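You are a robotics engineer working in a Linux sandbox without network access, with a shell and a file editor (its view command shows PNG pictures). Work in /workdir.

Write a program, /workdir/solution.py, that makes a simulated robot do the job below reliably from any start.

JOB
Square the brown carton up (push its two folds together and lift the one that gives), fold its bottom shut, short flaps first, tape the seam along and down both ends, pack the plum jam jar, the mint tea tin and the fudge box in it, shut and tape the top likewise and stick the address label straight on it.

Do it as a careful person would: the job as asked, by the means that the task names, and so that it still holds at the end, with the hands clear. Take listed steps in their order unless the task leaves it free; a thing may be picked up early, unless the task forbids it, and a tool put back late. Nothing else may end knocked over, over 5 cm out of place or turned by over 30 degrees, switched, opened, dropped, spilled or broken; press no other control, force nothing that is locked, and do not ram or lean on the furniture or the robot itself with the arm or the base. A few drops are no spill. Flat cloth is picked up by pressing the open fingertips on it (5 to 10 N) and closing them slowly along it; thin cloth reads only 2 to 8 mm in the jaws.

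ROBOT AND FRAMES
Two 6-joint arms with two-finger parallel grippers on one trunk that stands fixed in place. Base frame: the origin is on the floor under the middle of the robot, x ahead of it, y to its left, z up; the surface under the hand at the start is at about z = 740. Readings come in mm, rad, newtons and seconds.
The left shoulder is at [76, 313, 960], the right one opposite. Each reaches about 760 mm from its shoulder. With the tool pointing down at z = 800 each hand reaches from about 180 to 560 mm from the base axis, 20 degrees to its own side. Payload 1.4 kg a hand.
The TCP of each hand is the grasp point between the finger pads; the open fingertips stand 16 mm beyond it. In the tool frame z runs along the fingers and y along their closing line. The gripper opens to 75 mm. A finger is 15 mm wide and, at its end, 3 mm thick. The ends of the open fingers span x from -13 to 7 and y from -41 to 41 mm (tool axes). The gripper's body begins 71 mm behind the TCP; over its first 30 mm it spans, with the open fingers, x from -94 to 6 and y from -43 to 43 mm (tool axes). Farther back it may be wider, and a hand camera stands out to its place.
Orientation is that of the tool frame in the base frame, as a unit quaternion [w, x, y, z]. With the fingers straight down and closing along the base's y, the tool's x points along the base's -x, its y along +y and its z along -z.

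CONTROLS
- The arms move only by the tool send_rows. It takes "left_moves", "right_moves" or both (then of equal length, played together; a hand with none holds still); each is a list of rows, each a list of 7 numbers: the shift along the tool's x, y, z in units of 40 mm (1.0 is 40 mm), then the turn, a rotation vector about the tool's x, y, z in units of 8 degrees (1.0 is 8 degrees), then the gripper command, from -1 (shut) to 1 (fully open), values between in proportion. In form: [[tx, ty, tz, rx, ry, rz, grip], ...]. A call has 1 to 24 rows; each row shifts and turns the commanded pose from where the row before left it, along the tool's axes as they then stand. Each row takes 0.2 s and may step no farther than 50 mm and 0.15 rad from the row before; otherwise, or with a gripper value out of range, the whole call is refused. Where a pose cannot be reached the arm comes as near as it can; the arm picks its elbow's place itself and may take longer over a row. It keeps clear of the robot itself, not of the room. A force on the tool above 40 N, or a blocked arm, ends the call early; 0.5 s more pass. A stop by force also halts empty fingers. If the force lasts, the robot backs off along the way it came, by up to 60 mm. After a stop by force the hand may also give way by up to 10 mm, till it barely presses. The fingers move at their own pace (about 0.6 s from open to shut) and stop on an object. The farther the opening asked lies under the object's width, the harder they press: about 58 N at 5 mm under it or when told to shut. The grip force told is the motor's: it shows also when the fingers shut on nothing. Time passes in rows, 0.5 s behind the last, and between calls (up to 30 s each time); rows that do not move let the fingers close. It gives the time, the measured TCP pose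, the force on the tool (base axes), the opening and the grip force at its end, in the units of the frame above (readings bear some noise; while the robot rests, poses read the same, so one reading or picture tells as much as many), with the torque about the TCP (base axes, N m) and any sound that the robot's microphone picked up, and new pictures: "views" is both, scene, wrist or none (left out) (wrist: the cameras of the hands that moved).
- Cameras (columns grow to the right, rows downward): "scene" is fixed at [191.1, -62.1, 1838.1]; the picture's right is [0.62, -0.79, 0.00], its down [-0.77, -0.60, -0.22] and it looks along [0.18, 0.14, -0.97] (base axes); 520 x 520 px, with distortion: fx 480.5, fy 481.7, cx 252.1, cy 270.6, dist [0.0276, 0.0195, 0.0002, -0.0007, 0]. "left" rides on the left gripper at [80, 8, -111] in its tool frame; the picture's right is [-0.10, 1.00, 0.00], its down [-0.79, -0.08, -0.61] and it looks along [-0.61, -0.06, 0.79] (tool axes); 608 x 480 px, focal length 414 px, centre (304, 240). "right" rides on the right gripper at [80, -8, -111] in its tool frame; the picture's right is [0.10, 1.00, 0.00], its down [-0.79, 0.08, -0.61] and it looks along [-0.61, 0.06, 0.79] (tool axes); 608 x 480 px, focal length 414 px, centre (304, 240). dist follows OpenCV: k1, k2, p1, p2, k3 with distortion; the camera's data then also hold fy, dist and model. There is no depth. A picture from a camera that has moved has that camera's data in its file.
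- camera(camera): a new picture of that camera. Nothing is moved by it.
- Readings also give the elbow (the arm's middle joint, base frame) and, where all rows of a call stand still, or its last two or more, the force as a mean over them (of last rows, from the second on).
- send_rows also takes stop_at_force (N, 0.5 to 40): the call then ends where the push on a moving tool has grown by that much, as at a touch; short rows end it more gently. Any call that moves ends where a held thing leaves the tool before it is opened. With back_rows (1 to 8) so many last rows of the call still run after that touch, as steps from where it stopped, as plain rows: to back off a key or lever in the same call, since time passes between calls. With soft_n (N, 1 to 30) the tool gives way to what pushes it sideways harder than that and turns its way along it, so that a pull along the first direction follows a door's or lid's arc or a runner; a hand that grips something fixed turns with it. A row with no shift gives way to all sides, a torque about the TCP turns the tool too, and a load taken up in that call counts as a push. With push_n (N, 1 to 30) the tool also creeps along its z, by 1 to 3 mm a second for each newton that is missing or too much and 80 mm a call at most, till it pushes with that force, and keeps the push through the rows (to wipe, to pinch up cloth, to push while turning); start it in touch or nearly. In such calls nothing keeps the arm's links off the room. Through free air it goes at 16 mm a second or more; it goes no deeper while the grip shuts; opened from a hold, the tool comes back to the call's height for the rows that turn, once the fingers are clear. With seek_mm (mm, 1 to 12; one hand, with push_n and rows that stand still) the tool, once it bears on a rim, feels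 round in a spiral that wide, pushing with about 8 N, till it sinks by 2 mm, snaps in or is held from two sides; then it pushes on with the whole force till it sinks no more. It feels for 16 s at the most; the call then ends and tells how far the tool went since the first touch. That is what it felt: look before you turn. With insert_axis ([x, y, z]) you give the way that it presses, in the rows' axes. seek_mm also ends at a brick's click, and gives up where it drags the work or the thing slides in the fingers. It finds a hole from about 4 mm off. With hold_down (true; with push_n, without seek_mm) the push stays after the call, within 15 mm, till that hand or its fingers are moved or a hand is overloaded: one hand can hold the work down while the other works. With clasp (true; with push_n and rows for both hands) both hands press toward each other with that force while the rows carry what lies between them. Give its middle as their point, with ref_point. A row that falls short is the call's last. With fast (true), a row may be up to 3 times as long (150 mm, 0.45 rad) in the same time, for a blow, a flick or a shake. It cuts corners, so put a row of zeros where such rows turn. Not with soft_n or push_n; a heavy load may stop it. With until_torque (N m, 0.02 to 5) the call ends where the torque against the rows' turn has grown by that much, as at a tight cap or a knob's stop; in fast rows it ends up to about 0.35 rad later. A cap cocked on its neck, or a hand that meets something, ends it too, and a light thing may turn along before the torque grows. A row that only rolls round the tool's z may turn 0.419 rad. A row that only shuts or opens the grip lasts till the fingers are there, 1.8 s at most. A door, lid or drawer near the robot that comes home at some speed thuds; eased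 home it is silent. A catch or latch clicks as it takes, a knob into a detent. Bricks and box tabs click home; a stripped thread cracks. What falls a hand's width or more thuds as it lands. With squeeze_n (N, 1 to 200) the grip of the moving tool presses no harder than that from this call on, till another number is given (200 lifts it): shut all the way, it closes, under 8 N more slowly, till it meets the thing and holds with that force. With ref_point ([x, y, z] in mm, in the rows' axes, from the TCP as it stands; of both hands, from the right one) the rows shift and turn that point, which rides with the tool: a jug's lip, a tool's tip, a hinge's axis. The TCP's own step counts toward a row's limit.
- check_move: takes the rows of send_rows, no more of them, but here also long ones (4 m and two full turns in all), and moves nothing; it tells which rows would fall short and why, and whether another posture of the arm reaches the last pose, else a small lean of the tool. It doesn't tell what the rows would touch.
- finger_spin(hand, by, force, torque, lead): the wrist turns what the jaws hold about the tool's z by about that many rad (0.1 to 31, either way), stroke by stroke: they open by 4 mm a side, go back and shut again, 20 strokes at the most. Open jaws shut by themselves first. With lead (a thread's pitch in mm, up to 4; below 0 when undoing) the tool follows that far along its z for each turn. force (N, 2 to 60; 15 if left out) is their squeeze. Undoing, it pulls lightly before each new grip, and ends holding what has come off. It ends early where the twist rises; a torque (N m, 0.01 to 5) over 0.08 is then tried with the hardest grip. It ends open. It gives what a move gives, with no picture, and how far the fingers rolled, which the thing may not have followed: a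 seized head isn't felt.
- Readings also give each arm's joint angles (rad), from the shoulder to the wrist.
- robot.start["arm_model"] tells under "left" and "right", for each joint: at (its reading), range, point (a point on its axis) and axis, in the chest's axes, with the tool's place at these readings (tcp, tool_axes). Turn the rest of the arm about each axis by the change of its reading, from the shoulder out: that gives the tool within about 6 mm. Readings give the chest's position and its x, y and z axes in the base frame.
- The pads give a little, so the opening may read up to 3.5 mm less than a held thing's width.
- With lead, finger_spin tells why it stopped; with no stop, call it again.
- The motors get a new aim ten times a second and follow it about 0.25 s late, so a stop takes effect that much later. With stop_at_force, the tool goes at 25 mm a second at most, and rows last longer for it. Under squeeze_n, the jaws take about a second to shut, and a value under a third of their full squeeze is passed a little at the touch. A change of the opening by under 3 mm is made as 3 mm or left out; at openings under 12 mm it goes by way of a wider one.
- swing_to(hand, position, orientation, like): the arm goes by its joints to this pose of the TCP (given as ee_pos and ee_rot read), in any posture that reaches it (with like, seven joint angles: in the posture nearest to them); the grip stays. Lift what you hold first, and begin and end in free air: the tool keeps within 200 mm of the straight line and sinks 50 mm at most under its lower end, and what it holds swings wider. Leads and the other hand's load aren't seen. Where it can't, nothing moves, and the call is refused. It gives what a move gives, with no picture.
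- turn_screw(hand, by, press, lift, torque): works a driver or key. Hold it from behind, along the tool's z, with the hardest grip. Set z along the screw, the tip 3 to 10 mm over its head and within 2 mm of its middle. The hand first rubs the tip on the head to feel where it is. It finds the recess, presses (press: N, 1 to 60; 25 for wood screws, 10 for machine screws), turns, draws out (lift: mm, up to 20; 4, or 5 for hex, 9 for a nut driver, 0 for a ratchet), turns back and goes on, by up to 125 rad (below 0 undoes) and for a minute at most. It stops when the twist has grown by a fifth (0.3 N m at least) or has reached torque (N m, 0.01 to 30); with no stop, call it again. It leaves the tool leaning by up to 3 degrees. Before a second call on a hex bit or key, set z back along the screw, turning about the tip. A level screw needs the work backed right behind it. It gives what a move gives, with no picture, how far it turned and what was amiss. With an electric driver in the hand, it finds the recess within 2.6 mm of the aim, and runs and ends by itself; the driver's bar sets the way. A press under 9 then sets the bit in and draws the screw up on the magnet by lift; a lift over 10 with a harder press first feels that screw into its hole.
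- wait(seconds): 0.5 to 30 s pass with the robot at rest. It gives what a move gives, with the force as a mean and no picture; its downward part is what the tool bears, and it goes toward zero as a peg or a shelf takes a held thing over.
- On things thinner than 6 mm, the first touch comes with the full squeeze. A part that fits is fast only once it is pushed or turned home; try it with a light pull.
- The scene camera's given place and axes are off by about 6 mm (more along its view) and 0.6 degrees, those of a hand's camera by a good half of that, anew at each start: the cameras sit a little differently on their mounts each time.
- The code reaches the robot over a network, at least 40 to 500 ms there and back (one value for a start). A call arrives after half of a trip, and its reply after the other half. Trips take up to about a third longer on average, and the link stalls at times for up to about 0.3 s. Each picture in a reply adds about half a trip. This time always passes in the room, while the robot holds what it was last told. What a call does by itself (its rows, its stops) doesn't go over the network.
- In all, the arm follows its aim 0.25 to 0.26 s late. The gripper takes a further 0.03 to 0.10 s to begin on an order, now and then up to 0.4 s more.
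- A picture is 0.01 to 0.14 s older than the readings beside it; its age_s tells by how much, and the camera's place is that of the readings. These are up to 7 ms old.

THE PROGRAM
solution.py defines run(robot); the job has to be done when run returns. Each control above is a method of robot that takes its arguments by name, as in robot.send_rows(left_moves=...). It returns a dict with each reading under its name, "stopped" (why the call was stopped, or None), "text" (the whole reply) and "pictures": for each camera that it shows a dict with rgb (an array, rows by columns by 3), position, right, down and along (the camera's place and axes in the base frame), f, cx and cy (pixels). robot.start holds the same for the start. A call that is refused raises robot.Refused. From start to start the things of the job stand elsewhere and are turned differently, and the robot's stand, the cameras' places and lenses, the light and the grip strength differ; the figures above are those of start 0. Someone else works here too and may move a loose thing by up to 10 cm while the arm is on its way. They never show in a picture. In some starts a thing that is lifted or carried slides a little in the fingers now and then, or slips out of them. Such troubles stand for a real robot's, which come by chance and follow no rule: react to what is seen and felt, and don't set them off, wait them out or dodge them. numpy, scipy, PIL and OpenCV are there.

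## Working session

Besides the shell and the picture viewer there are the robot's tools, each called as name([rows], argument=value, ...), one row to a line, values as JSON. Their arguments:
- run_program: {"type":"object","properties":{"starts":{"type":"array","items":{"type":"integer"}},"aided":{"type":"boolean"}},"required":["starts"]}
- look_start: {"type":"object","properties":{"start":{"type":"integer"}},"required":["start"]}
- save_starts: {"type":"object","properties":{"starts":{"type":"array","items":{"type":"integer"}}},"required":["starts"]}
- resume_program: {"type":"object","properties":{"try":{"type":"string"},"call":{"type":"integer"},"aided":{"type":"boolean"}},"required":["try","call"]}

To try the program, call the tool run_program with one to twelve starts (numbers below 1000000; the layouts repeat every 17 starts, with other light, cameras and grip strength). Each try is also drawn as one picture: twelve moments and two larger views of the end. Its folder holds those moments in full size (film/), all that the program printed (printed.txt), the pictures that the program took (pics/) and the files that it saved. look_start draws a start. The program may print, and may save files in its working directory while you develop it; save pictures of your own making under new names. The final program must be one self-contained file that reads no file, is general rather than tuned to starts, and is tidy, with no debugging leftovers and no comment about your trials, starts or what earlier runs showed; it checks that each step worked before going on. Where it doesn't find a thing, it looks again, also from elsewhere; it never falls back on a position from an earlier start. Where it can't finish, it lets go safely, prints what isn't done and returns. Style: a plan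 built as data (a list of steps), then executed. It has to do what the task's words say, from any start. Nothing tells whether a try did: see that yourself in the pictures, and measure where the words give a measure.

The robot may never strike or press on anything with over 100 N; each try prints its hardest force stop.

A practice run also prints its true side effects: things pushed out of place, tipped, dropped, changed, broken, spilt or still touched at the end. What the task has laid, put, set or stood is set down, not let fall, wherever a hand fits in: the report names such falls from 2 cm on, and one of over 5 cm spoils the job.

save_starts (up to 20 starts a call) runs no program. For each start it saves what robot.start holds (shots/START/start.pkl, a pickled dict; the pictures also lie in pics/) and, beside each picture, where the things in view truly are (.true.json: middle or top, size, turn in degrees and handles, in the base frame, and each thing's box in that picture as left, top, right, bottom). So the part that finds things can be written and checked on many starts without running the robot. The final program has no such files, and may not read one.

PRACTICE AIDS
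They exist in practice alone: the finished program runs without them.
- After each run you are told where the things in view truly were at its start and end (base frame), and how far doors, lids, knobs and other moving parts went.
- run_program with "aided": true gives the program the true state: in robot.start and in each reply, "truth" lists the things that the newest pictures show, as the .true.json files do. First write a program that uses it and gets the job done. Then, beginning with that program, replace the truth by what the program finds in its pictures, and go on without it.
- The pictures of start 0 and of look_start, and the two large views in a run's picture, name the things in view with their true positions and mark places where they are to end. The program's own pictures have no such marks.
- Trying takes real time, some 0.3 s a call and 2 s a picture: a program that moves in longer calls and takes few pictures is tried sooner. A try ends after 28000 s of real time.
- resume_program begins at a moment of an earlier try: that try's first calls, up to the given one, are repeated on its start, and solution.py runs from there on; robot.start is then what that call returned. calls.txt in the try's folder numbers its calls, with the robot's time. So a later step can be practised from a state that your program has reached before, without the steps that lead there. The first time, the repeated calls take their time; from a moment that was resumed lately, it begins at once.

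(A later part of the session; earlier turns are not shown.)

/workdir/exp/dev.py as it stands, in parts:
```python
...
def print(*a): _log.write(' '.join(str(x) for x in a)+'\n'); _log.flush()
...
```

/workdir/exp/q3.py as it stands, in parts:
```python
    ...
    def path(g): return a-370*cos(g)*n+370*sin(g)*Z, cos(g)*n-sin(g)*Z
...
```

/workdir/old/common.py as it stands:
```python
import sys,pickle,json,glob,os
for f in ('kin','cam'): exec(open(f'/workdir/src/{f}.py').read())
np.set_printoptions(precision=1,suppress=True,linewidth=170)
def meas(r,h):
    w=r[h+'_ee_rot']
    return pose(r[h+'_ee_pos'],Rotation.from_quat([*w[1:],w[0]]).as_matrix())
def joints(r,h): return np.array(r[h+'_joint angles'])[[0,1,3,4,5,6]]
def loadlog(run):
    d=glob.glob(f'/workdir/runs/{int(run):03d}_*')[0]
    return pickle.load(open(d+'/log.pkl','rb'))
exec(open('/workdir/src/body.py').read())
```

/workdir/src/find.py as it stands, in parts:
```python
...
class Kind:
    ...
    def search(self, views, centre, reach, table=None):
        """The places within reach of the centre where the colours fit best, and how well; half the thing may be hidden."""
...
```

```bash
cd /workdir && cat tools/endpic.py && cat tools/tapes.py && cat tools/common.py && cat tools/rsim.py
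```

```text
import sys,glob,cv2,numpy as np
T=[]
for r in sys.argv[1:]:
    n,s=r.split('_'); P=sorted(glob.glob(f'/workdir/runs/{int(n):03d}_start{s}/pics/*t.png'),key=lambda f:int(f.split('/')[-1].split('_')[0]))
    T.append(np.hstack([cv2.imread(f)[0:330,90:520] for f in P[-2:]]))
while len(T)%2: T.append(0*T[0])
cv2.imwrite('/tmp/o.png',np.vstack([np.hstack(T[i:i+2]) for i in range(0,len(T),2)]))
exec(open('/workdir/tools/roller.py').read().split("def trace")[0])
def passes(run):
    tr=[l.split() for l in open(rundir(run)+'/trace.txt')]; name={int(l[0]):l[1].split(':')[0] for l in tr}; L={e['n']:e for e in loadlog(run)}
    for f in sorted(glob.glob(rundir(run)+'/data/*gunheld.pkl')):
        d=load(f); n0=int(os.path.basename(f)[:4]); job=offline(run,sorted(glob.glob(rundir(run)+'/state_*'))[-1].split('_')[-1][:-4]); job.carton=d['carton']; job._tc=None; o=[]; prev=None; k=0
        for n in range(n0,n0+45):
            if n not in L or name.get(n) not in('roll','tape_seam','brace','travel','hold_shut','swing'): 
                if n>n0+12: break
                continue
            r=L[n]['r']; t={x['name']:x for x in r.get('truth',[])}
            try: c=carton_of(job,t)
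            except Exception: continue
            S=inv(seam_of(c)); G=S@fk('right',joints(r,'right')+job.arms['right'].offset)@GUN_AS_TAKEN; g=t.get('blue tape gun')
            P=apply(S@fk('left',joints(r,'left')+job.arms['left'].offset),TIP)
            if name[n]=='brace' and not o: o+=['L',prev.round()[:2],P.round()]
            if P[2]>30: prev=P
            if name[n]=='roll' and g:
                h,m=apply(S,g['handles'][0][:3])-G[:3,3],apply(S,g['centre'])-apply(G,(93.5,16,0)); p=apply(G,ROLLER)+m+(m-h)*1.4; k+=1
                s=''.join(w[0] for w in re.findall(r'\w+',r.get('heard') or ''))
                if k in(1,) or 's' in s and k<9: o+=[p.round(),s]
                if k==3: o+=['L',P.round()[0]]
        tidy(run,'top' if d['carton'].taped else 'bot',*o)
if __name__=='__main__':
    for d in sorted(glob.glob('/workdir/runs/%03d_start*'%int(sys.argv[1]))): passes(sys.argv[1]+'_'+d.split('start')[1])
import sys,pickle,json,glob,os,time
_src=''.join(open('/workdir/'+f).read() for f in open('/workdir/src/ORDER').read().split())
exec(_src)
np.set_printoptions(precision=1,suppress=True,linewidth=170)
def meas(r,h):
    w=r[h+'_ee_rot']
    return pose(r[h+'_ee_pos'],Rotation.from_quat([*w[1:],w[0]]).as_matrix())
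def joints(r,h): return np.array(r[h+'_joint angles'])[[0,1,3,4,5,6]]
def rundir(run):
    run=str(run); n,_,s=run.partition('_')
    return glob.glob(f'/workdir/runs/{int(n):03d}_'+(f'start{s}' if s else '*'))[0]
def loadlog(run): return pickle.load(open(rundir(run)+'/log.pkl','rb'))
def _cls(n): return globals()[n]
class _U(pickle.Unpickler):
    def persistent_load(s,p): return _cls
def load_state(run,name):
    d=_U(open(rundir(run)+f'/state_{name}.pkl','rb')).load()[1]
    BASE_SHIFT.update(d.get('_base',{h:np.zeros(3) for h in HANDS})); return d
def load(f): return _U(open(f,'rb')).load()
TRUTH=pickle.load(open('/workdir/tools/truth.pkl','rb'))
def offline(run,name):
    job=Job.__new__(Job); job.__dict__.update(dict(kinds=dict(KINDS),dropped=set()),**load_state(run,name)); job.worth=0; job.kinds=dict(KINDS)
    for g in goods_to_pack(): job.goods[g.name].way=g.way; job.goods[g.name].nudge=0
    for a in job.arms.values(): a.__dict__.setdefault('balked',[])
    job.__dict__.setdefault('stood_at',[])
    return job
def pic_view(job,path):
    from PIL import Image
    j=json.load(open(path[:-4]+'.json')); j['rgb']=np.array(Image.open(path).convert('RGB')); v=View(j); h=path[:-4].split('_')[-1]; v.tint=job.tints[h]
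    if h=='scene': return v
    r=pickle.load(open('/workdir/shots/0/start.pkl','rb')); a=job.arms[h]; v.hand=h; v.held=inv(meas(r,h))@View(r['pictures'][h]).T
    v.reading=ik(h,shifted(v.T@inv(v.held),BASE_SHIFT[h])); v.T=fk(h,v.reading+a.offset)@v.held@a.mount; v.mask_jaws(OPEN)
    return v
def draw(im,v,segs,col=(255,0,0),S=1):
    for a,b in np.reshape(segs,(-1,2,3)):
        P=np.linspace(a,b,6); ok=apply(inv(v.T),P)[:,2]>20
        if ok.sum()>1: cv2.polylines(im,[(((v.project(P[ok])+.5)*S-.5)*16).astype(np.int32)],False,col,1,cv2.LINE_AA,4)
    return im
def box_edges(b):
    c=apply(b.T,grid((-1,1),(-1,1),(-1,1)).T*b.half)
    return np.array([(c[i],c[j]) for i in range(8) for j in range(i) if bin(i^j).count('1')==1])
def true_base(t):
    """place (x,y,yaw) of the flat carton's lower wall"""
    W={'brown carton':(0,0),'brown carton back wall':(0,-150),'brown carton left wall':(0,35),'brown carton right wall':(0,-185)}
    yaw=t['brown carton inside']['yaw']+90; n=[k for k in W if k in t][0]
    return vec(*(np.array(t[n]['centre'][:2])-rz(yaw)[:2,:2]@W[n]),yaw)
def survey85(s):
    d=load_state(f'85_{s}','survey')
    for v in d['views']+[d['scene']]:
        if v.hand and not hasattr(v,'held'): v.held=inv(fk(v.hand,v.reading))@v.told
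        v.mask=np.ones(v.rgb.shape[:2],np.uint8)
        if v.hand: v.mask_jaws(v.opening); v.mask_balls(v.covers[0].balls)
        else: v.mask_points(apply(CHEST.T,LATTICE*CHEST.half)); v.mask_balls(np.vstack(d['parked']))
    for h in ('left','right',None):
        W=[v for v in d['views']+[d['scene']] if v.hand==h]; t=table_tint(W)
        for v in W: v.tint=t
    return d
def true_places(t):
    P={n:vec(*t[n]['centre'][:2],t[n]['yaw']) for n in ('fudge box','plum jam jar','mint tea tin')}
    P['tray']=vec(*t['gift tray']['centre'][:2],t['gift tray']['yaw']); P['carton']=true_base(t)
    e=t['address label']; P['feeder']=vec(*apply(flat(*e['centre'][:2],e['yaw']+90),-57*X)[:2],e['yaw']+90)
    e=t['blue tape gun']; P['gun']=vec(*e['handles'][0][:2],e['yaw'])
    return P
def job85(s):
    f=f'/tmp/job85_{s}.pkl'; d=survey85(s); job=Job.__new__(Job); job.__dict__.update(d); job.worth=0; job.kinds=dict(KINDS); job.dropped=set(); job.places={}; job.taping_places={}; job.goods={g.name:g for g in goods_to_pack()}; job.gun_in_hand=inv(TAPING_GRASP)
    if not os.path.exists(f):
        V=d['views']; pickle.dump(dict(table=KINDS['table'].refine(V,KINDS['table'].search(V+[d['scene']],(550,-150),400)[0])[0],leaflet=leaflet_place(d['points'],V)),open(f,'wb'))
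    P=pickle.load(open(f,'rb')); P.update(true_places(d['t0'])); job.put('tray',P['tray'])
    for n,p in P.items(): job.put(n,p)
    del job.things['unexplored']; job.expect(lying(P['carton'],2)); return job
def why(job,f,*a):
    job.worth=0
    try: f(job,*a); return '%4.1f'%job.worth
    except Failed as e:
        import traceback; tb=[t.name for t in traceback.extract_tb(e.__traceback__)]; return ' '+[t for t in tb if t.startswith(('plan_','need_'))][-1][5:8]
def layout(s,name='2'):
    for f in sorted(glob.glob(f'/workdir/runs/*_start*/state_{name}.pkl'),reverse=True):
        r,st=re.search(r'runs/(\d+)_start(\d+)',f).groups()
        if int(st)%17==s and int(r)>=91: job=offline(f'{r}_{st}',name); job.tag=f'{r}_{st}'; return job
    job=job85(s); job.tag=f'85_{s}'; return job
def tidy(*a): print(re.sub(r' +',' ',re.sub(r'\.(?=[ \]])','',' '.join(map(str,a)))).replace('[ ','['),flush=True)
def run_pics(run):
    """call number -> (picture path, reply)"""
    P=sorted([p for p in glob.glob(rundir(run)+'/pics/*.png') if int(os.path.basename(p).split('_')[0])>0],key=lambda p:int(os.path.basename(p).split('_')[0]))
    C=[e for e in loadlog(run) if e['name']=='camera']
    assert len(P)==len(C),(len(P),len(C))
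    return {e['n']:(p,e['r']) for e,p in zip(C,P)}
# planning sim from real states:  tools/par tools/rsim.py '[("110_283",seed),..]'
exec(open('/workdir/tools/sim.py').read().split("if __name__")[0])
_dt=drag_tray
def drag_tray(job,goal): _dt(job,goal); job.notes.append(f'{job.n}:tray {job.places["tray"].round()}')
_sc=shift_carton
def shift_carton(job,places): _sc(job,places); c=job.carton; job.notes.append(f'{job.n}:carton {np.r_[c.T[:2,3],wrap(bearing(c.T[:,1])-90,180)].round()}')
for r,seed in eval(sys.argv[1]):
    job=offline(r,'2'); job.tray_home=None; print(r,end=' '); simulate(int(r.split('_')[1])%17,seed,job=job)
```

```bash
cd /workdir && cat src/tape.py src/turn.py
```

```text
# ---------------------------------------------------------------- taping

# The roller's way: along the seam, over it, the handle's slope, and the push along the seam and upward.
# It goes round the corners through the air, where under pressure the soft arm would throw it off;
# the strip breaks if more than 30 mm round a corner are left out.
LEAD_IN = np.array([(-181, -44, 78, 0, 0), (-163, -44, 78, 0, 0)])
UP_FIRST_END = np.array([(-151, -44, 78, 0, 0), (-136, -44, 78, 0, 0), (-128, -43, 78, 6.7, 0), (-128, -14, 78, 6.7, 0.7),
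                         (-136, -10, 78, 0.3, 0.5)])
ONTO_TOP = np.array([(-138, 15, 78, 0, 0.5), (-108, 15, 78, 0.7, 0.3), (-106, 11, 78, 1, 0), (-104, 11, 78, 1.2, -6.2),
                     (-64, 11, 78, 1, -6.2)])
ALONG_TOP = np.array([(5, 11, 60, 0.8, -6), (70, 12, 42, 0.8, -6)])
OFF_TOP = np.array([(86, 12, 34, 0.8, -5), (107, 12, 34, 0.6, -3), (108, 14, 34, 0.5, 0), (135, 16, 34, 0.5, 0),
                    (135, -11, 34, 0, -0.7)])
ONTO_LAST_END = np.array([(135, -11, 34, 0, -0.7), (122, -11, 34, 0, -0.7), (122, -13, 34, -5.6, -1.2)])
DOWN_LAST_END = np.array([(122, -46, 34, -5.6, -1.8)])
PRESSED_ROLLER, CORNER_LEVEL = 10.0, -14.0
CUT = np.array([(122, -49, 46, -5.6, -1.5), (122, -51, 60, -5.6, -1.5), (125, -51, 60, 0, -0.5), (145, -48, 60, 0, 0)])


def seam_of(carton):
    """The frame on the shut flaps whose x runs along the seam, the way the tape is drawn: towards the robot."""
    T = carton.T @ pose((HALF_DEPTH[0] + BOARD) * Z)
    return T if T[:2, 0] @ (T[:2, 3] - arm_base("right")[:2] * (1, 0.5)) < 0 else T @ turned(rz(180))


def gun_way(job, seam, keys):
    """The right hand's poses for a stretch of the roller's way, and the aims that give its push."""
    poses = gun_at(seam, *keys.T[:3]) @ inv(job.gun_in_hand)
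    pushes = keys[:, 3:] @ seam[:3, (0, 2)].T
    return poses, loaded("right", poses, pushes, apply(job.gun_in_hand, ROLLER))


def gun_bulk(job, seam, *stretches):
    poses = np.vstack(gun_way(job, seam, np.vstack(stretches)))
    return body("right", ik("right", poses), 22, placed(job.gun_in_hand, GUN_BALLS)).reshape(-1, 4)


def plan_hold_shut(job, carton):
    """The left hand's way down onto both long flaps, a fingertip on each."""
    seam = seam_of(carton)
    along, lean, tilt, side = grid(range(30, 81, 10), range(-40, 61, 10), (-8, 0, 8), (0, 180))
    R = seam[:3, :3] @ rx(tilt) @ ry(lean) @ rz(side) @ FINGERS_DOWN
    gap_middle = np.mean([apply(inv(seam) @ F, FLAP * Z)[1] for F in carton.frames()[[4, 6]]]) * seam[:3, 1]
    paths = shifted(touch_at(apply(seam, along[:, None] * X), Z, R)[:, None], np.outer((110, 62, 0), Z) + np.outer((1, 1, 0), gap_middle))
    cost = abs(tilt) / 16 + np.maximum(give("left", paths[:, 2], Z) - 4, 0) / 3 + along / 150
    return job.best("left", paths, 66, cost, want=25, other=gun_bulk(job, seam, UP_FIRST_END[:3:2], ONTO_TOP[::4]), but=("carton",),
                    push=np.outer((0, 0, 1), -3 * seam[:3, 0] - 13 * Z))


def plan_steadying(job, carton):
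    """The left hand's way down onto the taped top, behind the gun."""
    seam = seam_of(carton)
    along, n = grid(range(-80, 21, 20), np.flatnonzero(LEAN <= 60))
    R = ATTITUDES[n.astype(int)]
    paths = shifted(touch_at(apply(seam, along[:, None] * X), Z, R)[:, None], np.outer((45, 0), Z))
    cost = np.maximum(give("left", paths[:, 1], Z) - 5, 0) / 2 + along / 300 + 0.3
    return job.best("left", paths, 0, cost, want=25, also=[folded(carton, {0: 90, 2: 90}).shapes()] * 2, but=("carton",),
                    other=gun_bulk(job, seam, ALONG_TOP[1:], OFF_TOP[3:4], DOWN_LAST_END, CUT[1:2]), push=np.outer((0, 1), 1.5 * seam[:3, 0] - 13 * Z))


def plan_gun_run(job, carton):
    if margin(ik("right", gun_way(job, seam_of(carton), LEAD_IN)[0])).min() < 0:
        raise Failed("the far end is out of the gun's reach")
    poses, aims = gun_way(job, seam_of(carton), np.vstack([UP_FIRST_END, ONTO_TOP, ALONG_TOP, OFF_TOP, ONTO_LAST_END[1:], DOWN_LAST_END, CUT]))
    job.best("right", poses[None], 22, want=25, but=("arm", "carton", "gun"), load=placed(job.gun_in_hand, GUN_BALLS))
    job.best("right", aims[None], 22, but=("arm", *job.things), want=1e-3, load=NOTHING)


def plan_taping(job, carton):
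    plan_gun_run(job, carton)
    return plan_hold_shut(job, carton), plan_steadying(job, carton)


def tape_seam(job):
    """Run the gun up one end, along the seam and down the other end, while the left hand holds the carton."""
    seam = seam_of(job.carton)
    far, near = gun_way(job, seam, LEAD_IN)[0]
    job.travel("right", far)
    job.ease(right=near)
    job.arms["right"].weigh()
    see_gun_in_hand(job)
    hold, steady = plan_taping(job, job.carton)

    def roll(keys, higher=0.0):
        job.sounds = []
        job.move(step=7, turn=4, hold=1, right=gun_way(job, shifted(seam, higher * Z), keys)[1])
        return job.sounds[:]

    def roller():
        return apply(inv(seam) @ job.arms["right"].pose @ job.gun_in_hand, ROLLER)

    def brace(T, push):
        with contextlib.suppress(Astray):  # an arm that stops short of this aim presses all the same
            job.move(step=6, left=loaded("left", T, push * seam[:3, 0] - min(13, 90 / give("left", T, Z)) * Z))

    job.travel("left", hold[0], 72)
    job.ease(left=hold[1])
    touch = blend(hold[1], hold[2], np.clip((job.carton.flaps[[0, 2]].min() - 55) / 35, 0, 1))
    job.move(step=7, hold=1, opening=30, ramp=True, left=[touch, loaded("left", hold[2], -2 * seam[:3, 0] - 12 * Z)])
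    if abs(apply(inv(seam), job.arms["left"].tip)[2]) > 25:
        job.move(step=10, left=[shifted(job.arms["left"].pose, 70 * Z), hold[0]])
        raise Failed("the left hand does not hold the flaps shut")
    job.ease(right=gun_way(job, seam, UP_FIRST_END)[0][0])
    held = job.arms["left"].pose
    brace(held, -3)
    sounds = [roll(UP_FIRST_END[:-1])]
    if "rip" not in sounds[0]:
        roll(UP_FIRST_END[-3::-1])
        job.move(step=10, left=[held, hold[0]])
        raise Failed("the tape does not take")
    sounds[0] += roll(UP_FIRST_END[-2:], np.clip(CORNER_LEVEL - roller()[2], 0, 15))
    brace(held, 0)
    sounds.append(roll(ONTO_TOP))
    job.move(step=10, left=shifted(held, 50 * Z))
    job.expect(folded(job.carton, dict.fromkeys(range(4), 90)))
    job.park("left")
    sounds.append(roll(ALONG_TOP))
    higher = np.clip(roller()[2] - PRESSED_ROLLER, -8, 8)
    job.travel("left", steady[0], 0)
    job.move(step=8, left=steady[1])
    brace(steady[1], 1.5)
    sounds.append(roll(OFF_TOP, higher))
    lower = np.clip(roller()[2] - higher - CORNER_LEVEL, 0, 9)
    sounds[3] += roll(ONTO_LAST_END, higher - lower)
    sounds.append(roll(DOWN_LAST_END, higher - lower / 2))
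    if roller()[2] - higher > -30:  # it has caught on the wall's rim
        sounds[4] += roll(np.vstack([ONTO_LAST_END + (5, -12, 0, 0, 0), DOWN_LAST_END]), higher)
    roll(CUT, higher)
    job.move(step=10, left=[loaded("left", steady[1], -3 * Z), steady[0]])
    if any("snap" in heard for heard in sounds) or not all("rip" in sounds[k] for k in (0, 2, 4)):
        raise Failed("the strip did not run in one piece")
    job.strip_laid = True

# ---------------------------------------------------------------- turning the carton

CLAMP_DIP = 0.19  # fingers that point down more steeply slide on a wall
CLAMP_OPENING, CLAMP_FORCE, CARTON_WEIGHT, SLIDING_FRICTION = 50.0, 7.0, 1.5, 0.3
ON_END = (480, 40, -10, -20)  # where the carton is best stood on its end, and the level at which it is clamped


def upright(place, shut_below=False):
    """The frame of a carton that stands at place (x, y, yaw), on its open flaps or on its shut end."""
    return flat(*place, TABLE + (HALF_DEPTH[0] + BOARD if shut_below else FLAP_END))


def corners(carton):
    return np.vstack([apply(b.T, grid((-1, 1), (-1, 1), (-1, 1)).T * b.half) for b in carton.shapes()])


def need_footing(job, carton):
    """A corner of the carton may jut a little over the table's edge."""
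    job.need_table(*(corners(carton) * 0.75 + carton.T[:3, 3] * 0.25))


def tumbling(carton, goal, lifts):
    """The carton on its way to the goal, its lowest corner that high over the table."""
    way = [Carton(blend(carton.T, goal, s), carton.shear, carton.flaps) for s in np.linspace(0, 1, len(lifts))]
    for c, lift in zip(way, lifts):
        c.T = shifted(c.T, (TABLE + lift - corners(c)[:, 2].min()) * Z)
    return way


def plan_standing_up(job, carton, place):
    return job.best_of(lambda turn: plan_swinging(job, carton, upright(place) @ turned(rz(turn)), 1), zip((0, 180)))


def plan_swinging(job, carton, goal, up):
    """A hand's way with the flap, which bends to suit it, as the lying carton goes up to the goal or only along."""
    way = tumbling(carton, goal, up * vec(0, 5, 15, 20, 20, 15, 0))
    for c in way[1:]:
        job.need_room(c.shapes(), 10)
    need_footing(job, way[-1])
    along, slant, side, first, last = grid((-35, 0, 35), range(-80, 81, 10), (0, 180), (-8, -16, -24), (-8, 0, 8, 14))
    cost = abs(along) / 100 + abs(slant) / 120 + abs(first) / 40 + abs(last) / 20
    grasp = pinches(along, slant, side)
    bends = first + up * (np.outer((0, 0, 0, 0, 0.3, 0.7, 1), last) - np.outer((0, 0.4, 0.8, 1, 1, 1, 1), first))
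    poses = [c.frames()[6] @ turned(rx(-b)) @ grasp for c, b in zip(way, bends)]
    for k in range(1 if up else len(way)):
        poses[k] = pose((way[k].frames()[6] @ grasp)[:, :3, 3], poses[k][:, :3, :3])
    paths = np.stack([poses[0] @ pose(-60 * Z), *poses, shifted(poses[-1] @ pose(-40 * Z), 28 * way[-1].frames()[6, :3, 2])], 1)
    walls = [c.shapes(but=(6,)) for c in (way[0], *way, way[-1])]
    return job.best_of(lambda hand: (hand, job.best(hand, paths, 40, cost, also=walls, but=("arm", "carton"))), zip(HANDS))


def carry_by_flap(job, hand, path, carton):
    """Pinch the upper long flap of the lying carton's bottom and lead it along the path."""
    job.park(OTHER[hand])
    job.travel(hand, path[0], 40)
    job.ease(**{hand: path[1]})
    job.grasp(hand, 1, 7, "flap", path[0])
    job.move(step=14, turn=4, hold=1, **{hand: path[2:-1]})
    job.expect(carton)
    job.release(hand, 30, path[-1])


def plan_clamping(job, carton, goal, level, lift):
    """Both hands' ways as they clamp the long walls. To tip the carton, one hand drives it with open fingers; shut ones are pivots."""
    way = tumbling(carton, goal, lift * vec(0, 0.7, 1, 1, 1, 0.7, 0))
    for n, c in enumerate(way[1:]):
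        job.need_room(c.shapes(), min(5 * n, 10))
    need_footing(job, way[-1])
    stages, off = [way[0], *way, way[-1]], np.outer(np.r_[35, np.zeros(len(way)), 35], Z)
    shares, walls = np.r_[0, np.linspace(0, 1, len(way)), 1], [c.shapes() for c in stages]

    def faces(hand):
        out = -SIDE[hand] * np.sign(carton.T[1, 1]) * Y
        return np.array([c.T for c in stages]) @ pose(out * (SHORT / 2 + BOARD) + level * Z, axes_zx(out, X))

    def driving(hand):
        spin, *keys = grid(range(0, 360, 15), *[(-40, -26, -14, -7, 0, 7, 14, 26, 40)] * 3)
        tilts = np.array(keys).T @ [np.interp(shares, (0, 0.5, 1), k) for k in np.eye(3)]
        paths = faces(hand) @ touch_at(off, Z, rz(spin)[:, None] @ ry(tilts) @ FINGERS_DOWN)
        cost = np.abs(tilts).max(1) / 90 + np.ptp(tilts, axis=1) / 120 + 30 * np.maximum(-paths[..., 2, 2].min(1) - CLAMP_DIP, 0)
        return job.best(hand, paths[cost < 4], CLAMP_OPENING, cost[cost < 4], also=walls, but=("arm", "carton"))

    def pivoting(hand):
        F = faces(hand)
        slant, dip, roll = grid(range(-48, 49, 6), (0, 5, 8, 11) if lift else range(0, 61, 10), range(-180, 180, 20))
        R = down(bearing(-F[:, :3, 2].mean(0)) + slant, 90 - dip, roll)
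        paths = touch_at((F @ pose(off))[:, :3, 3], F[:, :3, 2], R[:, None])
        return job.best(hand, paths, 0, abs(slant) / 70 + dip / 60, also=walls, but=("arm", "carton"))

    def plan(driver):
        paths = {hand: pivoting(hand) for hand in HANDS if hand != driver}
        return way[-1], driver, {driver: driving(driver), **paths} if driver else paths

    return job.best_of(plan, zip(HANDS if lift else [None]))


def clamp_and_carry(job, carton, driver, paths, drag):
    """Clamp the carton between the hands and lead it along the paths against a force of drag."""
    job.reach({h: P[0] for h, P in paths.items()}, {h: CLAMP_OPENING * (h == driver) for h in HANDS})
    job.ease(**{h: blend(P[1], P[0], 0.15) for h, P in paths.items()})
    inward = {h: unit(carried(paths[OTHER[h]], TIP) - carried(paths[h], TIP)) for h in HANDS}
    pressing = {h: loaded(h, P, CLAMP_FORCE * inward[h]) for h, P in paths.items()}
    leading = {h: loaded(h, P, CLAMP_FORCE * inward[h] + drag / 2) for h, P in paths.items()}
    job.move(step=6, hold=1, **{h: [paths[h][1], pressing[h][1]] for h in HANDS})
    job.move(step=12, turn=4, hold=1, **{h: [*leading[h][1:-1], shifted(pressing[h][-2], -4 * Z)] for h in HANDS})
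    job.move(step=8, **{h: paths[h][-2:] for h in HANDS})
    job.expect(carton)


def plan_setting_down(job, carton, places):
    """From its end, the carton goes on to stand on its taped bottom."""
    options = [(flat(*place) @ turned(ry(180)), level) for place in places for level in (-34, -40)]
    return job.best_of(lambda goal, level: plan_clamping(job, carton, goal, level, 14), options, 3)


def plan_on_end(job, x, y, yaw, level):
    return plan_clamping(job, job.carton, flat(*job.aside() + (x, y, yaw)) @ turned(ry(90)), level, 14)


def turn_on_end(job, places):
    """Also sets a carton right that stands on its end already, but in a poor place."""
    def plan(*how):
        first = plan_on_end(job, *how)
        plan_setting_down(job, first[0], places[:3])
        return first

    options = nearest(grid(range(440, 521, 20), range(-20, 61, 20), (-20, -10, 0), (-20, -34)).T, ON_END)
    if not job.carton.taped:
        clamp_and_carry(job, *job.best_of(plan, options[:40], 3), CARTON_WEIGHT * Z)


def turn_open_end_up(job, places):
    if not job.carton.taped:
        carton, driver, paths = plan_setting_down(job, job.carton, places)
        clamp_and_carry(job, Carton(carton.T @ turned(ry(180)), 90, np.roll(carton.flaps, 4)), driver, paths, CARTON_WEIGHT * Z)


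def shift_carton(job, places):
    """Slide the upright carton to the first of the places where it can be brought."""
    options = ((flat(*place), level) for place in places for level in (34, 20))
    weight = CARTON_WEIGHT + sum(goods.weight for goods in job.goods.values() if goods.packed)
    carton, driver, paths = job.best_of(lambda goal, level: plan_clamping(job, job.carton, goal, level, 0), options, 2)
    way = carton.T[:3, 3] - job.carton.T[:3, 3]
    clamp_and_carry(job, carton, driver, paths, SLIDING_FRICTION * weight * way / max(norm(way), 10))
```

```bash
cd /workdir && python3 tools/endpic.py 122_439 122_440 122_441 122_442 122_443 122_444 && cp /tmp/o.png /tmp/o1.png && python3 tools/endpic.py 122_445 122_446 122_447 122_448 122_455 && cp /tmp/o.png /tmp/o2.png && echo ok; cut -c1-150 runs/122_start453/calls.txt | sed -n '1,3p;840,926p' | cut -c1-110
```

```text
ok
1 0.9 s swing_to
2 1.9 s swing_to
3 2.1 s camera
840 2091.7 s send_rows
841 2094.5 s send_rows
842 2099.1 s send_rows
843 2104.8 s send_rows
844 2106.2 s send_rows
845 2106.5 s camera
846 2106.9 s camera
847 2107.3 s camera
848 2110.5 s send_rows
849 2110.8 s camera
850 2113.5 s send_rows
851 2113.8 s camera
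852 2124.1 s send_rows
853 2127.8 s send_rows
854 2129.2 s send_rows
855 2130.3 s send_rows
856 2131.5 s send_rows
857 2134.1 s send_rows
858 2136.7 s send_rows
859 2139.5 s send_rows
860 2144.1 s send_rows
861 2147.7 s send_rows
862 2148.0 s camera
863 2148.4 s camera
864 2148.8 s camera
865 2152.0 s send_rows
866 2152.3 s camera
867 2155.0 s send_rows
868 2155.4 s camera
869 2165.5 s send_rows
870 2171.2 s send_rows
871 2173.3 s send_rows
872 2174.7 s send_rows
873 2175.9 s send_rows
874 2177.1 s send_rows
875 2179.7 s send_rows
876 2182.3 s send_rows
877 2185.2 s send_rows
878 2189.8 s send_rows
879 2195.7 s send_rows
880 2197.1 s send_rows
881 2197.3 s camera
882 2197.8 s camera
883 2198.2 s camera
884 2201.4 s send_rows
885 2201.7 s camera
886 2204.4 s send_rows
887 2204.7 s camera
888 2214.6 s send_rows
889 2220.2 s send_rows
890 2221.8 s send_rows
891 2223.1 s send_rows
892 2224.3 s send_rows
893 2225.5 s send_rows
894 2228.1 s send_rows
895 2230.7 s send_rows
896 2233.5 s send_rows
897 2238.1 s send_rows
898 2243.7 s send_rows
899 2245.1 s send_rows
900 2245.3 s camera
901 2245.8 s camera
902 2246.2 s camera
903 2249.4 s send_rows
904 2249.6 s camera
905 2252.4 s send_rows
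906 2252.7 s camera
907 2260.4 s send_rows
908 2266.0 s send_rows
909 2269.0 s send_rows
910 2269.3 s camera
911 2272.5 s send_rows
912 2272.7 s camera
913 2273.1 s camera
914 2277.0 s send_rows
915 2277.2 s camera
916 2279.0 s send_rows
917 2280.4 s send_rows
918 2281.8 s send_rows
919 2283.0 s send_rows
920 2285.8 s send_rows
921 2287.1 s send_rows
922 2288.3 s send_rows
923 2289.7 s send_rows
924 2291.1 s send_rows
925 2292.1 s swing_to
926 2297.1 s send_rows
```

View /tmp/o1.png

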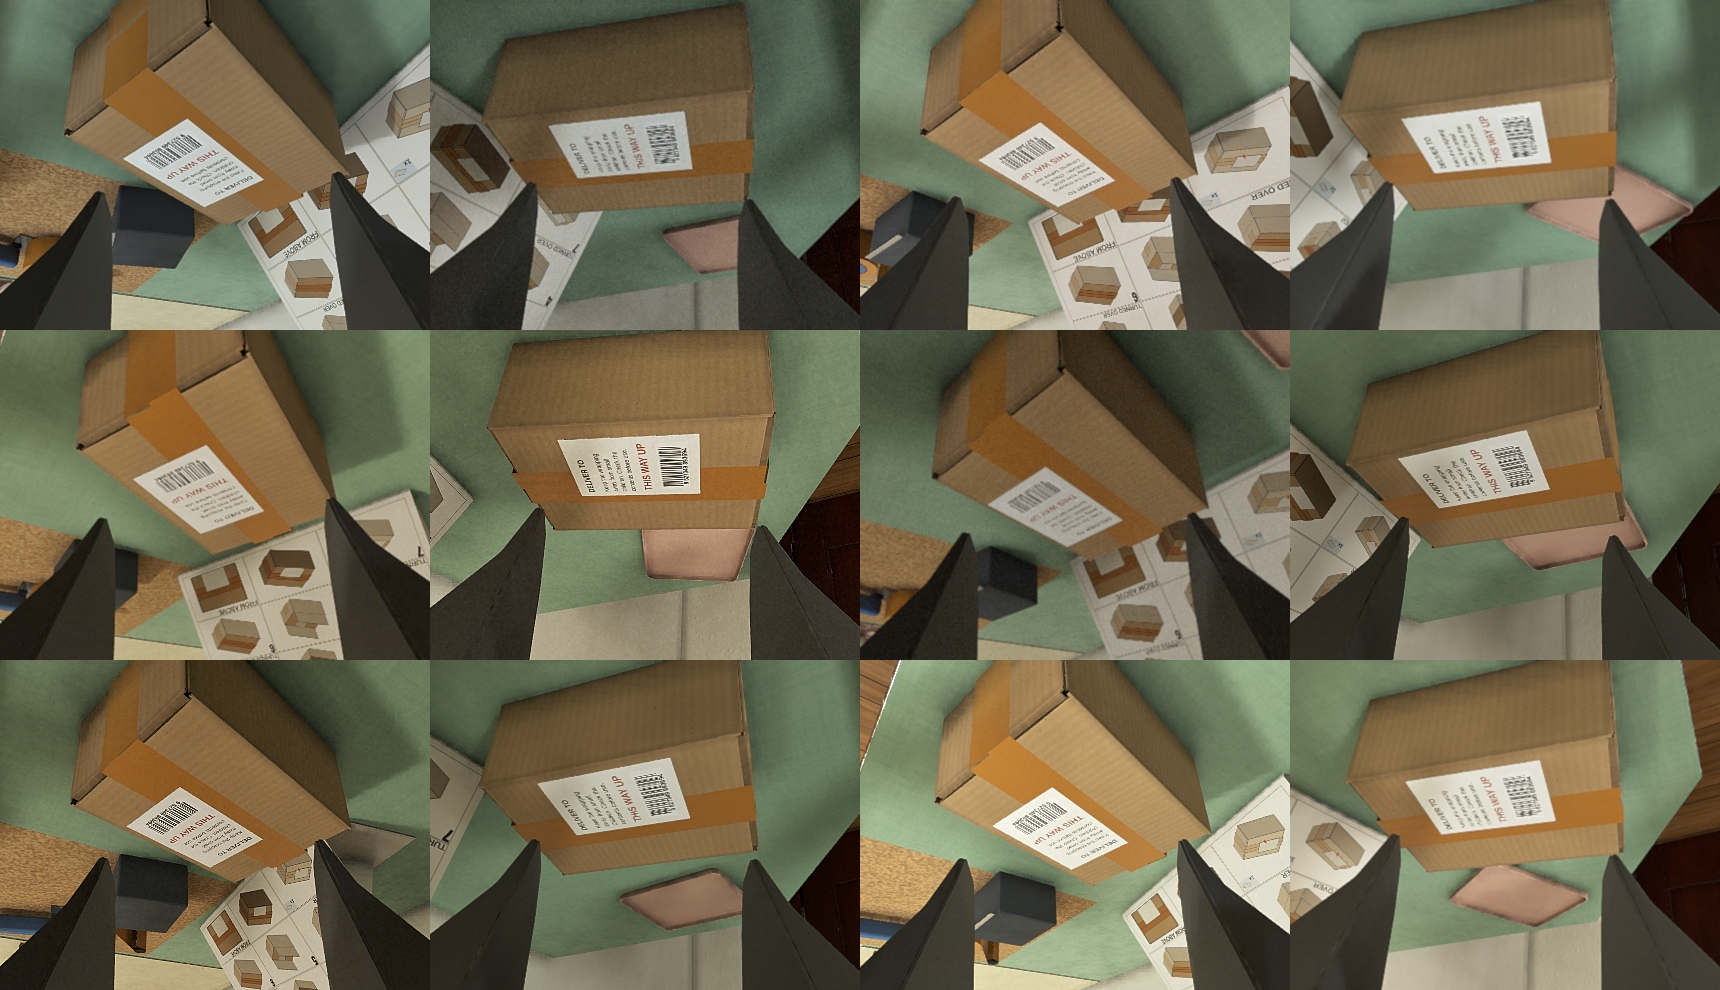

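View /tmp/o2.png

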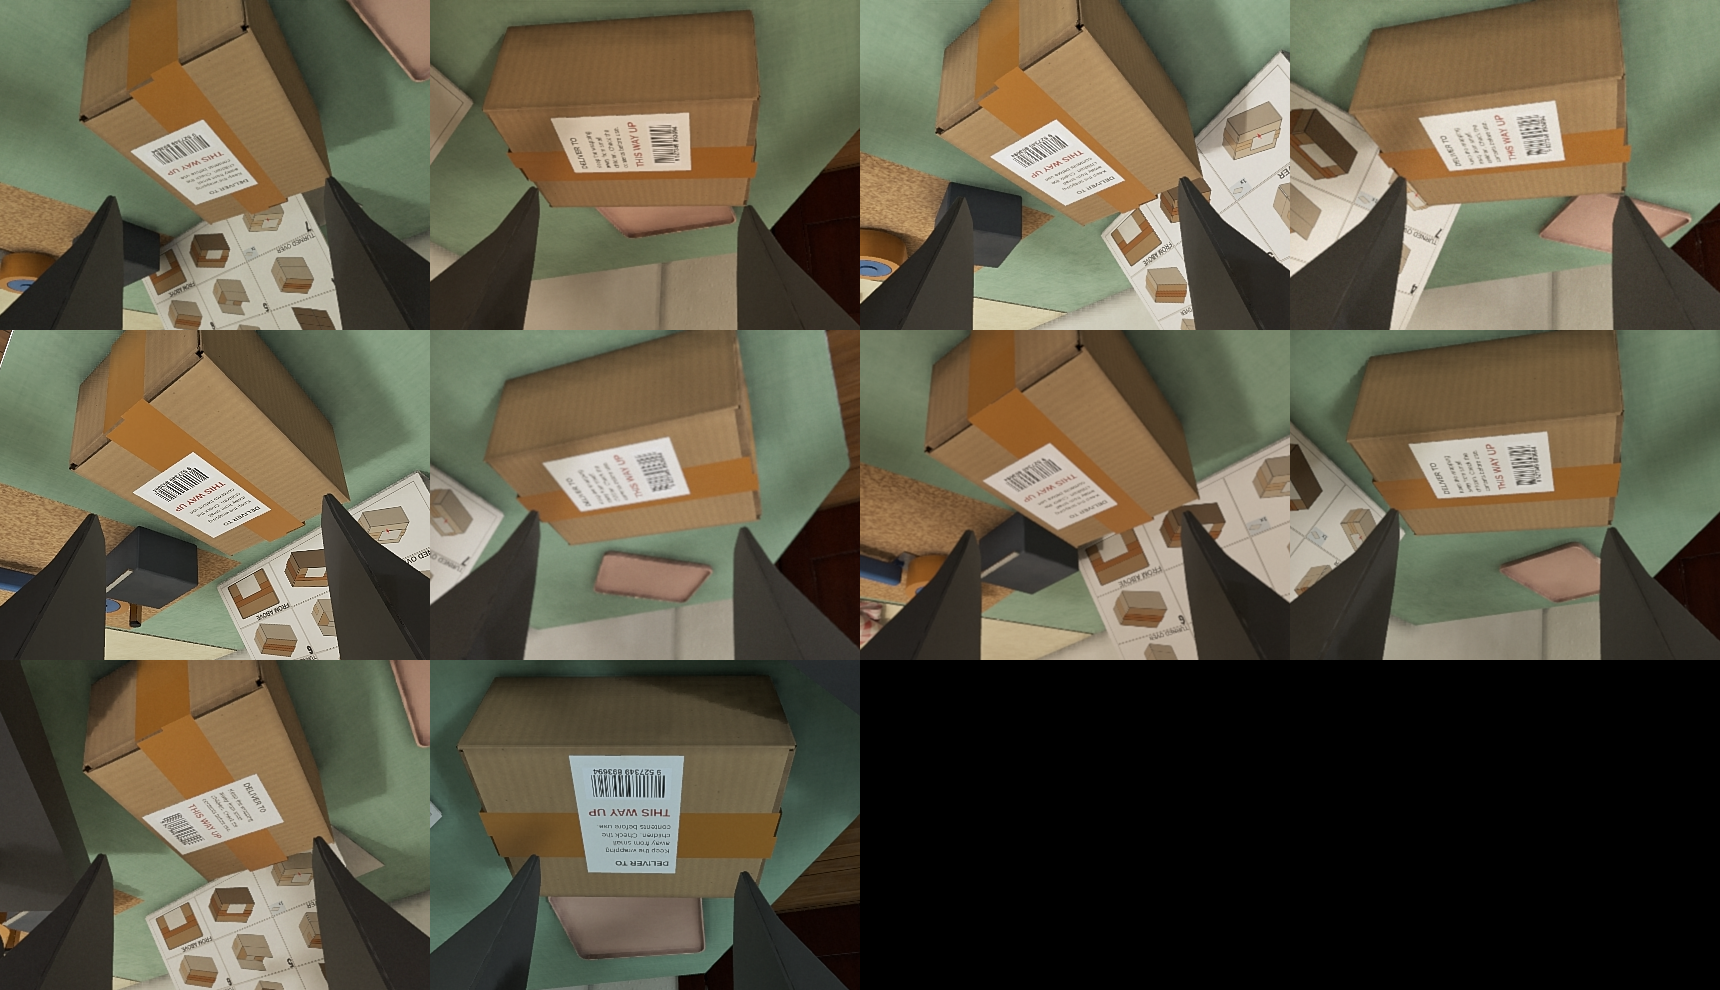

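```bash
cd /workdir && python3 - <<'E'
import glob,cv2,numpy as np,os
P=sorted(glob.glob('runs/122_start453/pics/*_scene.png'),key=lambda f:int(os.path.basename(f).split('_')[0]))
print(len(P),[os.path.basename(p).split('_')[0] for p in P])
T=[]
for p in P[-28:]:
    im=cv2.imread(p)[20:330,20:280].copy(); cv2.putText(im,os.path.basename(p).split('_')[0],(3,14),0,0.5,(255,255,255),1); T.append(im)
cv2.imwrite('/tmp/o.png',np.vstack([np.hstack(T[i:i+7]) for i in range(0,28,7)]))
E
```

```text
52 ['000', '003', '065', '069', '083', '108', '120', '150', '178', '207', '229', '246', '265', '282', '306', '330', '343', '407', '437', '455', '467', '469', '486', '498', '500', '517', '529', '531', '548', '560', '562', '581', '593', '617', '644', '656', '682', '694', '721', '737', '755', '771', '794', '817', '834', '851', '870', '889', '906', '925', '944', '957']
```

View /tmp/o.png

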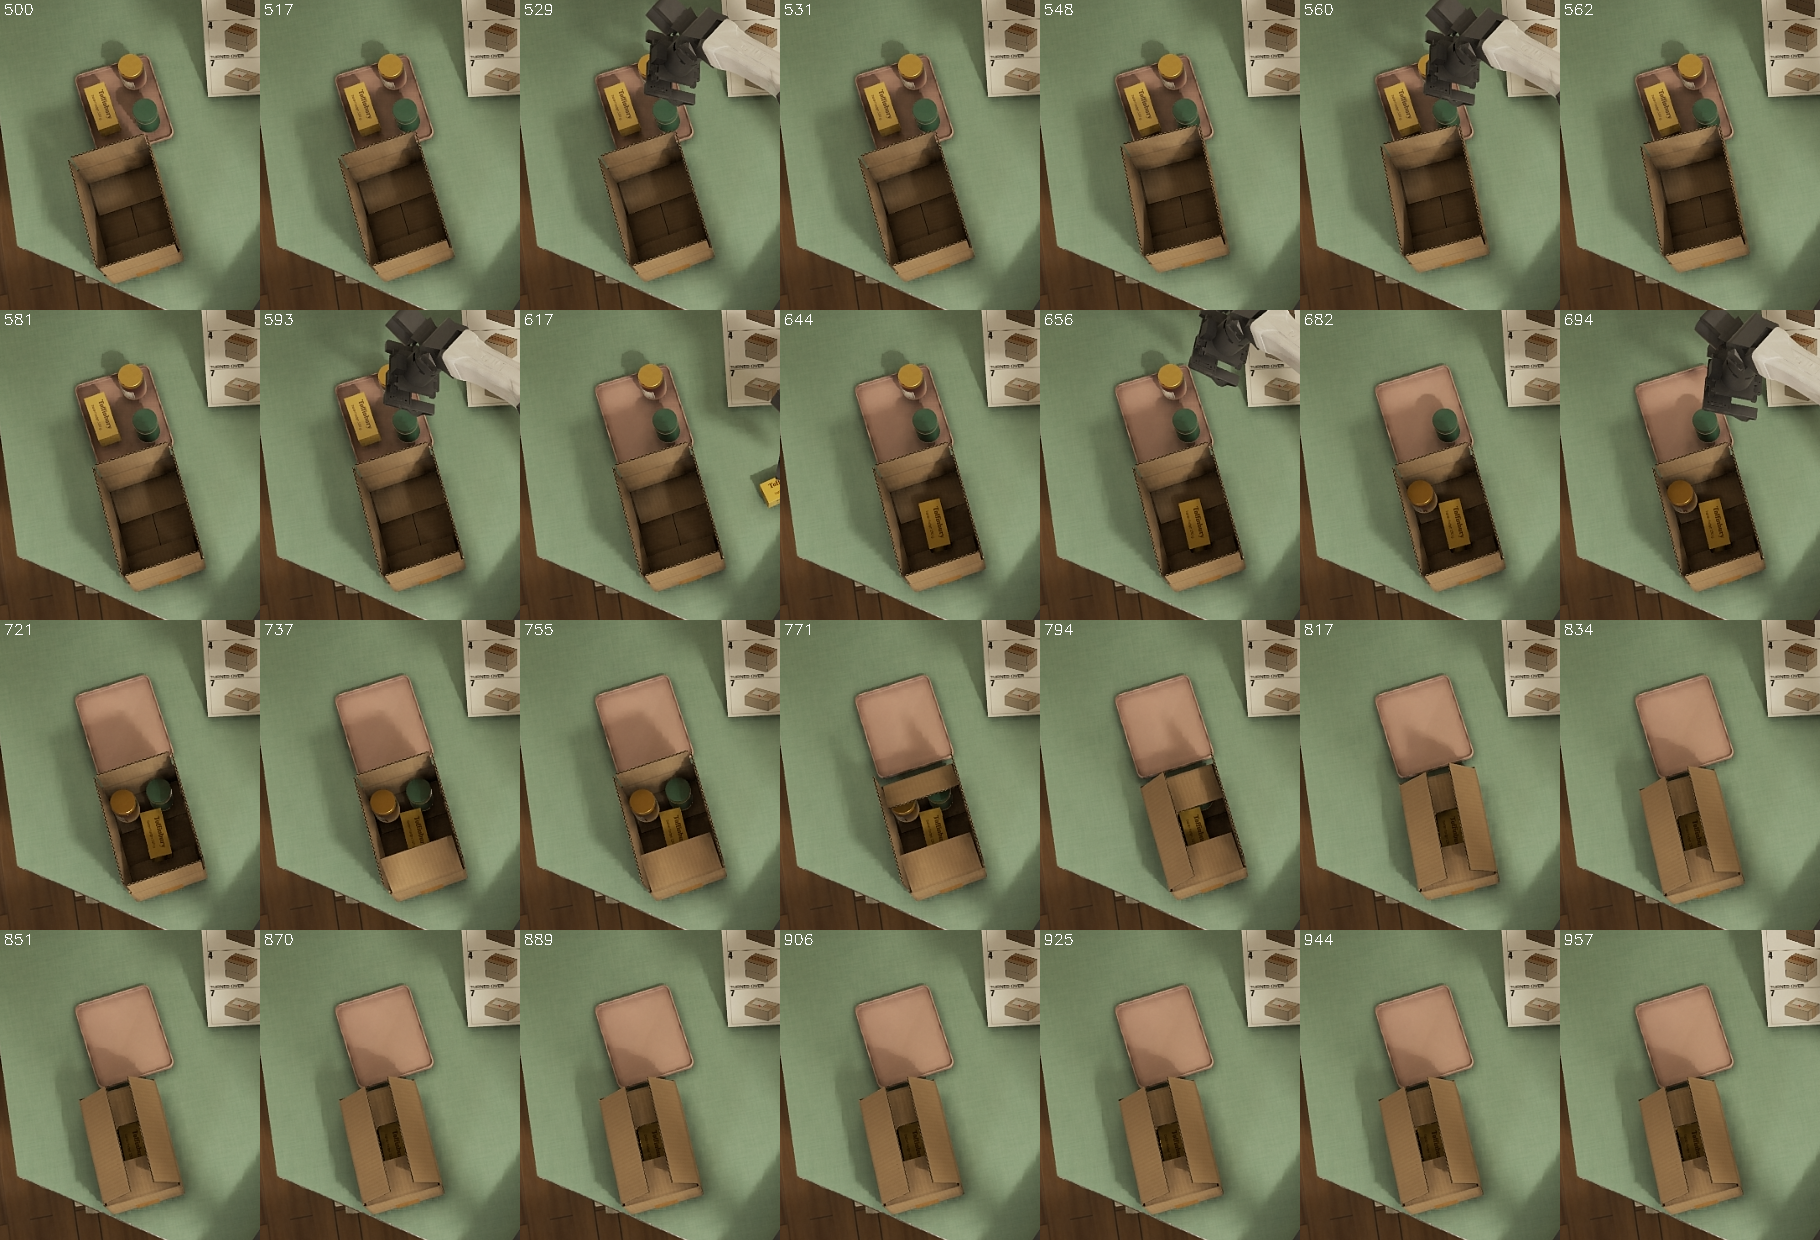

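```bash
cd /workdir && cat tools/sim.py && ls -d runs/*_start* | python3 -c "
import sys,re,os
for l in sys.stdin:
    l=l.strip(); r,s=map(int,re.search(r'runs/(\d+)_start(\d+)',l).groups())
    if s%17 in (11,13) and r>=100 and os.path.exists(l+'/state_2.pkl'): print(r,s,s%17,end='; ')
"; cat tools/par
```

```text
# planning-only run of the whole chain against a robot that goes where it is told:  tools/par tools/sim.py '[(layout,seed),..]'
exec(open('/workdir/tools/common.py').read())
import traceback
class Fake:
    class Refused(Exception): pass
DRIFT={'draw':((3,1,1),(6,5,4)),'lift':((5,1,0),(3,4,1)),'push':((0,5,-1),(2,1,1)),'set the':((2,3,-1),(5,8,3)),'stand':((9,-3,0),(6,2,1)),'far short':((4,-2,0),(4,2,1)),
       "bottom's second":((0,0,0),(3,22,2)),'turn':((0,0,0),(4,2,3)),'bring':((0,0,0),(4,4,2))}
def call(job,name,**a):
    job.moves+=name!='camera'; job.calls+=1
    for h,arm in job.arms.items():
        arm.reading=(np.delete(a['like'],2) if name=='swing_to' and a['hand']==h else ik(h,arm.aim)-arm.offset); arm.width=arm.width if arm.holds else arm.opening
    job.sounds+=['rip']; return dict(stopped=None,text='')
Body.call=call
_rows=Arm.rows
def rows(arm,aims,op):
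    q=ik(arm.hand,np.array(aims)); c=clearance(body(arm.hand,q,op[-1]),TRUNK).min(); m=margin(q-arm.offset).min()
    if c<2 or m<0.02:
        fr=[f.name for f in traceback.extract_stack() if f.name not in('rows','move','<dictcomp>','ease')][-1]; J.notes.append(f'{J.n}:{fr} tr{c:.0f} m{m:.2f}')
    return _rows(arm,aims,op)
Arm.rows=rows
def grasp(job,hand,a,b,what,*r,**k): job.grip(hand,0); job.arms[hand].holds=what; job.arms[hand].width=(a+b)/2; job.things.pop(what,None)
Body.grasp=grasp; Body.look=lambda job,c:FakeView; Arm.learn=lambda *a:None
def feel_down(job,**p): job.move(**p); return p
Body.feel_down=feel_down
def locate(*a): return True
def see_near(*a): return True
def fit_held(job,views,frames,spread,*a): return 0*spread
_lah=look_at_held
def look_at_held(job,*a):
    V=_lah(job,*a)
    if not V: job.notes.append(f'{job.n}:no held view')
    return V
class FakeView: T=pose((0,0,2000))
exec(open('/workdir/src/tape.py').read().replace('.tip)[2]) > 25','.tip)[2]) > 250'))
_loosen=loosen
def loosen(job):
    try: _loosen(job)
    except Failed as e:
        if 'rim' not in str(e): raise
    job.expect(lying(job.carton.base(),14))
def sim_see(job):
    if job.seen is job.carton and job.seen_at==job.moves: return
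    clear_hands(job); c=job.carton; m,s=next((v for k,v in DRIFT.items() if k in job.what),((0,0,0),(1.5,1.5,.7))); d=job.noise.normal(m,s)
    if abs(c.T[2,1])>.5: c=lying(c.base()+d,c.shear+job.noise.normal(0,1)*(c.shear>5))
    else: c=Carton(shifted(flat(*c.T[:2,3])@turned(rz(d[2]))@flat(*-c.T[:2,3])@c.T,d*(1,1,0)),c.shear-6*('stand' in job.what),c.flaps+np.r_[job.noise.normal(0,1.5,4),0,0,0,0])
    job.expect(c); middle=corners(c).mean(0)
    n=sum(can(job.look_at,h,middle,430,bearing(middle-arm_base(h))+15*SIDE[h],55) for h in HANDS if not job.arms[h].holds)
    if not n: job.notes.append(f'{job.n}:no view')
    job.seen,job.seen_at=job.carton,job.moves
look_names=('see_carton','see_tape'); see_carton=sim_see
def attempt(job,what,action):
    try: action(job)
    except Failed as e:
        tb=[t.name for t in traceback.extract_tb(e.__traceback__) if t.name not in('<lambda>','attempt','best','best_of','best_place')]
        note=f'{job.n}:!{">".join(tb[-2:])} {str(e)[:32]}'
        if note not in job.notes: job.notes.append(note)
        for h in HANDS: can(job.back_off,h)
        return e
def simulate(s,seed,first=2,last=99,job=None):
    global J
    J=job=job or layout(s); job.robot=Fake; job.notes=[]; job.calls=0; job.noise=np.random.default_rng(seed+100*s); job.sounds=[]; t=time.time(); job.at={}
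    job.goods={g.name:g for g in goods_to_pack()}; job.taping_places={}; job.gun_in_hand=GUN_AS_TAKEN; job.gun_home=job.places['gun']; job.tray_home=getattr(job,'tray_home',None); job.seen=job.carton; job.seen_at=-1
    for k,v in Job.__dict__.get('fresh',lambda j:{})(job).items(): setattr(job,k,v)
    def wrap_(n,st):
        def do(job):
            job.n,job.what=n,st.what; job.at[n]=job.carton; st.do(job)
        return st._replace(do=do,look=sim_see if st.look and st.look.__name__ in look_names else st.look)
    try: carry_out(job,[wrap_(n,st) for n,st in enumerate(PLAN)][first:last]); end='ok'
    except Failed as e: end=f'FAILED {job.n}'
    c=job.carton
    tidy(f'L{s}/{seed}',end,f'{time.time()-t:.0f}s',*(['at',c.base().round() if abs(c.T[2,1])>.5 else np.r_[c.T[:2,3],wrap(bearing(c.T[:,1])-90,180)].round()] if end!='ok' else []),'; '.join(dict.fromkeys(job.notes)))
    return job
if __name__=='__main__':
    for a in eval(sys.argv[1]):
        try: simulate(*(a if isinstance(a,tuple) else (a,0)))
        except Exception: print(a,traceback.format_exc()[-500:])
109 232 11; 109 234 13; 109 249 11; 109 251 13; 110 283 11; 110 285 13; 110 300 11; 110 302 13; 112 402 11; 120 419 11; 120 421 13; 121 436 11; 121 438 13; #!/bin/bash
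# tools/par script.py 'list'  : runs the script on two halves of the list (S)
export OMP_NUM_THREADS=1; cd /workdir; A=$(mktemp); B=$(mktemp)
python3 $1 "list($2)[::2]" > $A 2>&1 & python3 $1 "list($2)[1::2]" > $B 2>&1; wait; cat $A $B; rm $A $B
```

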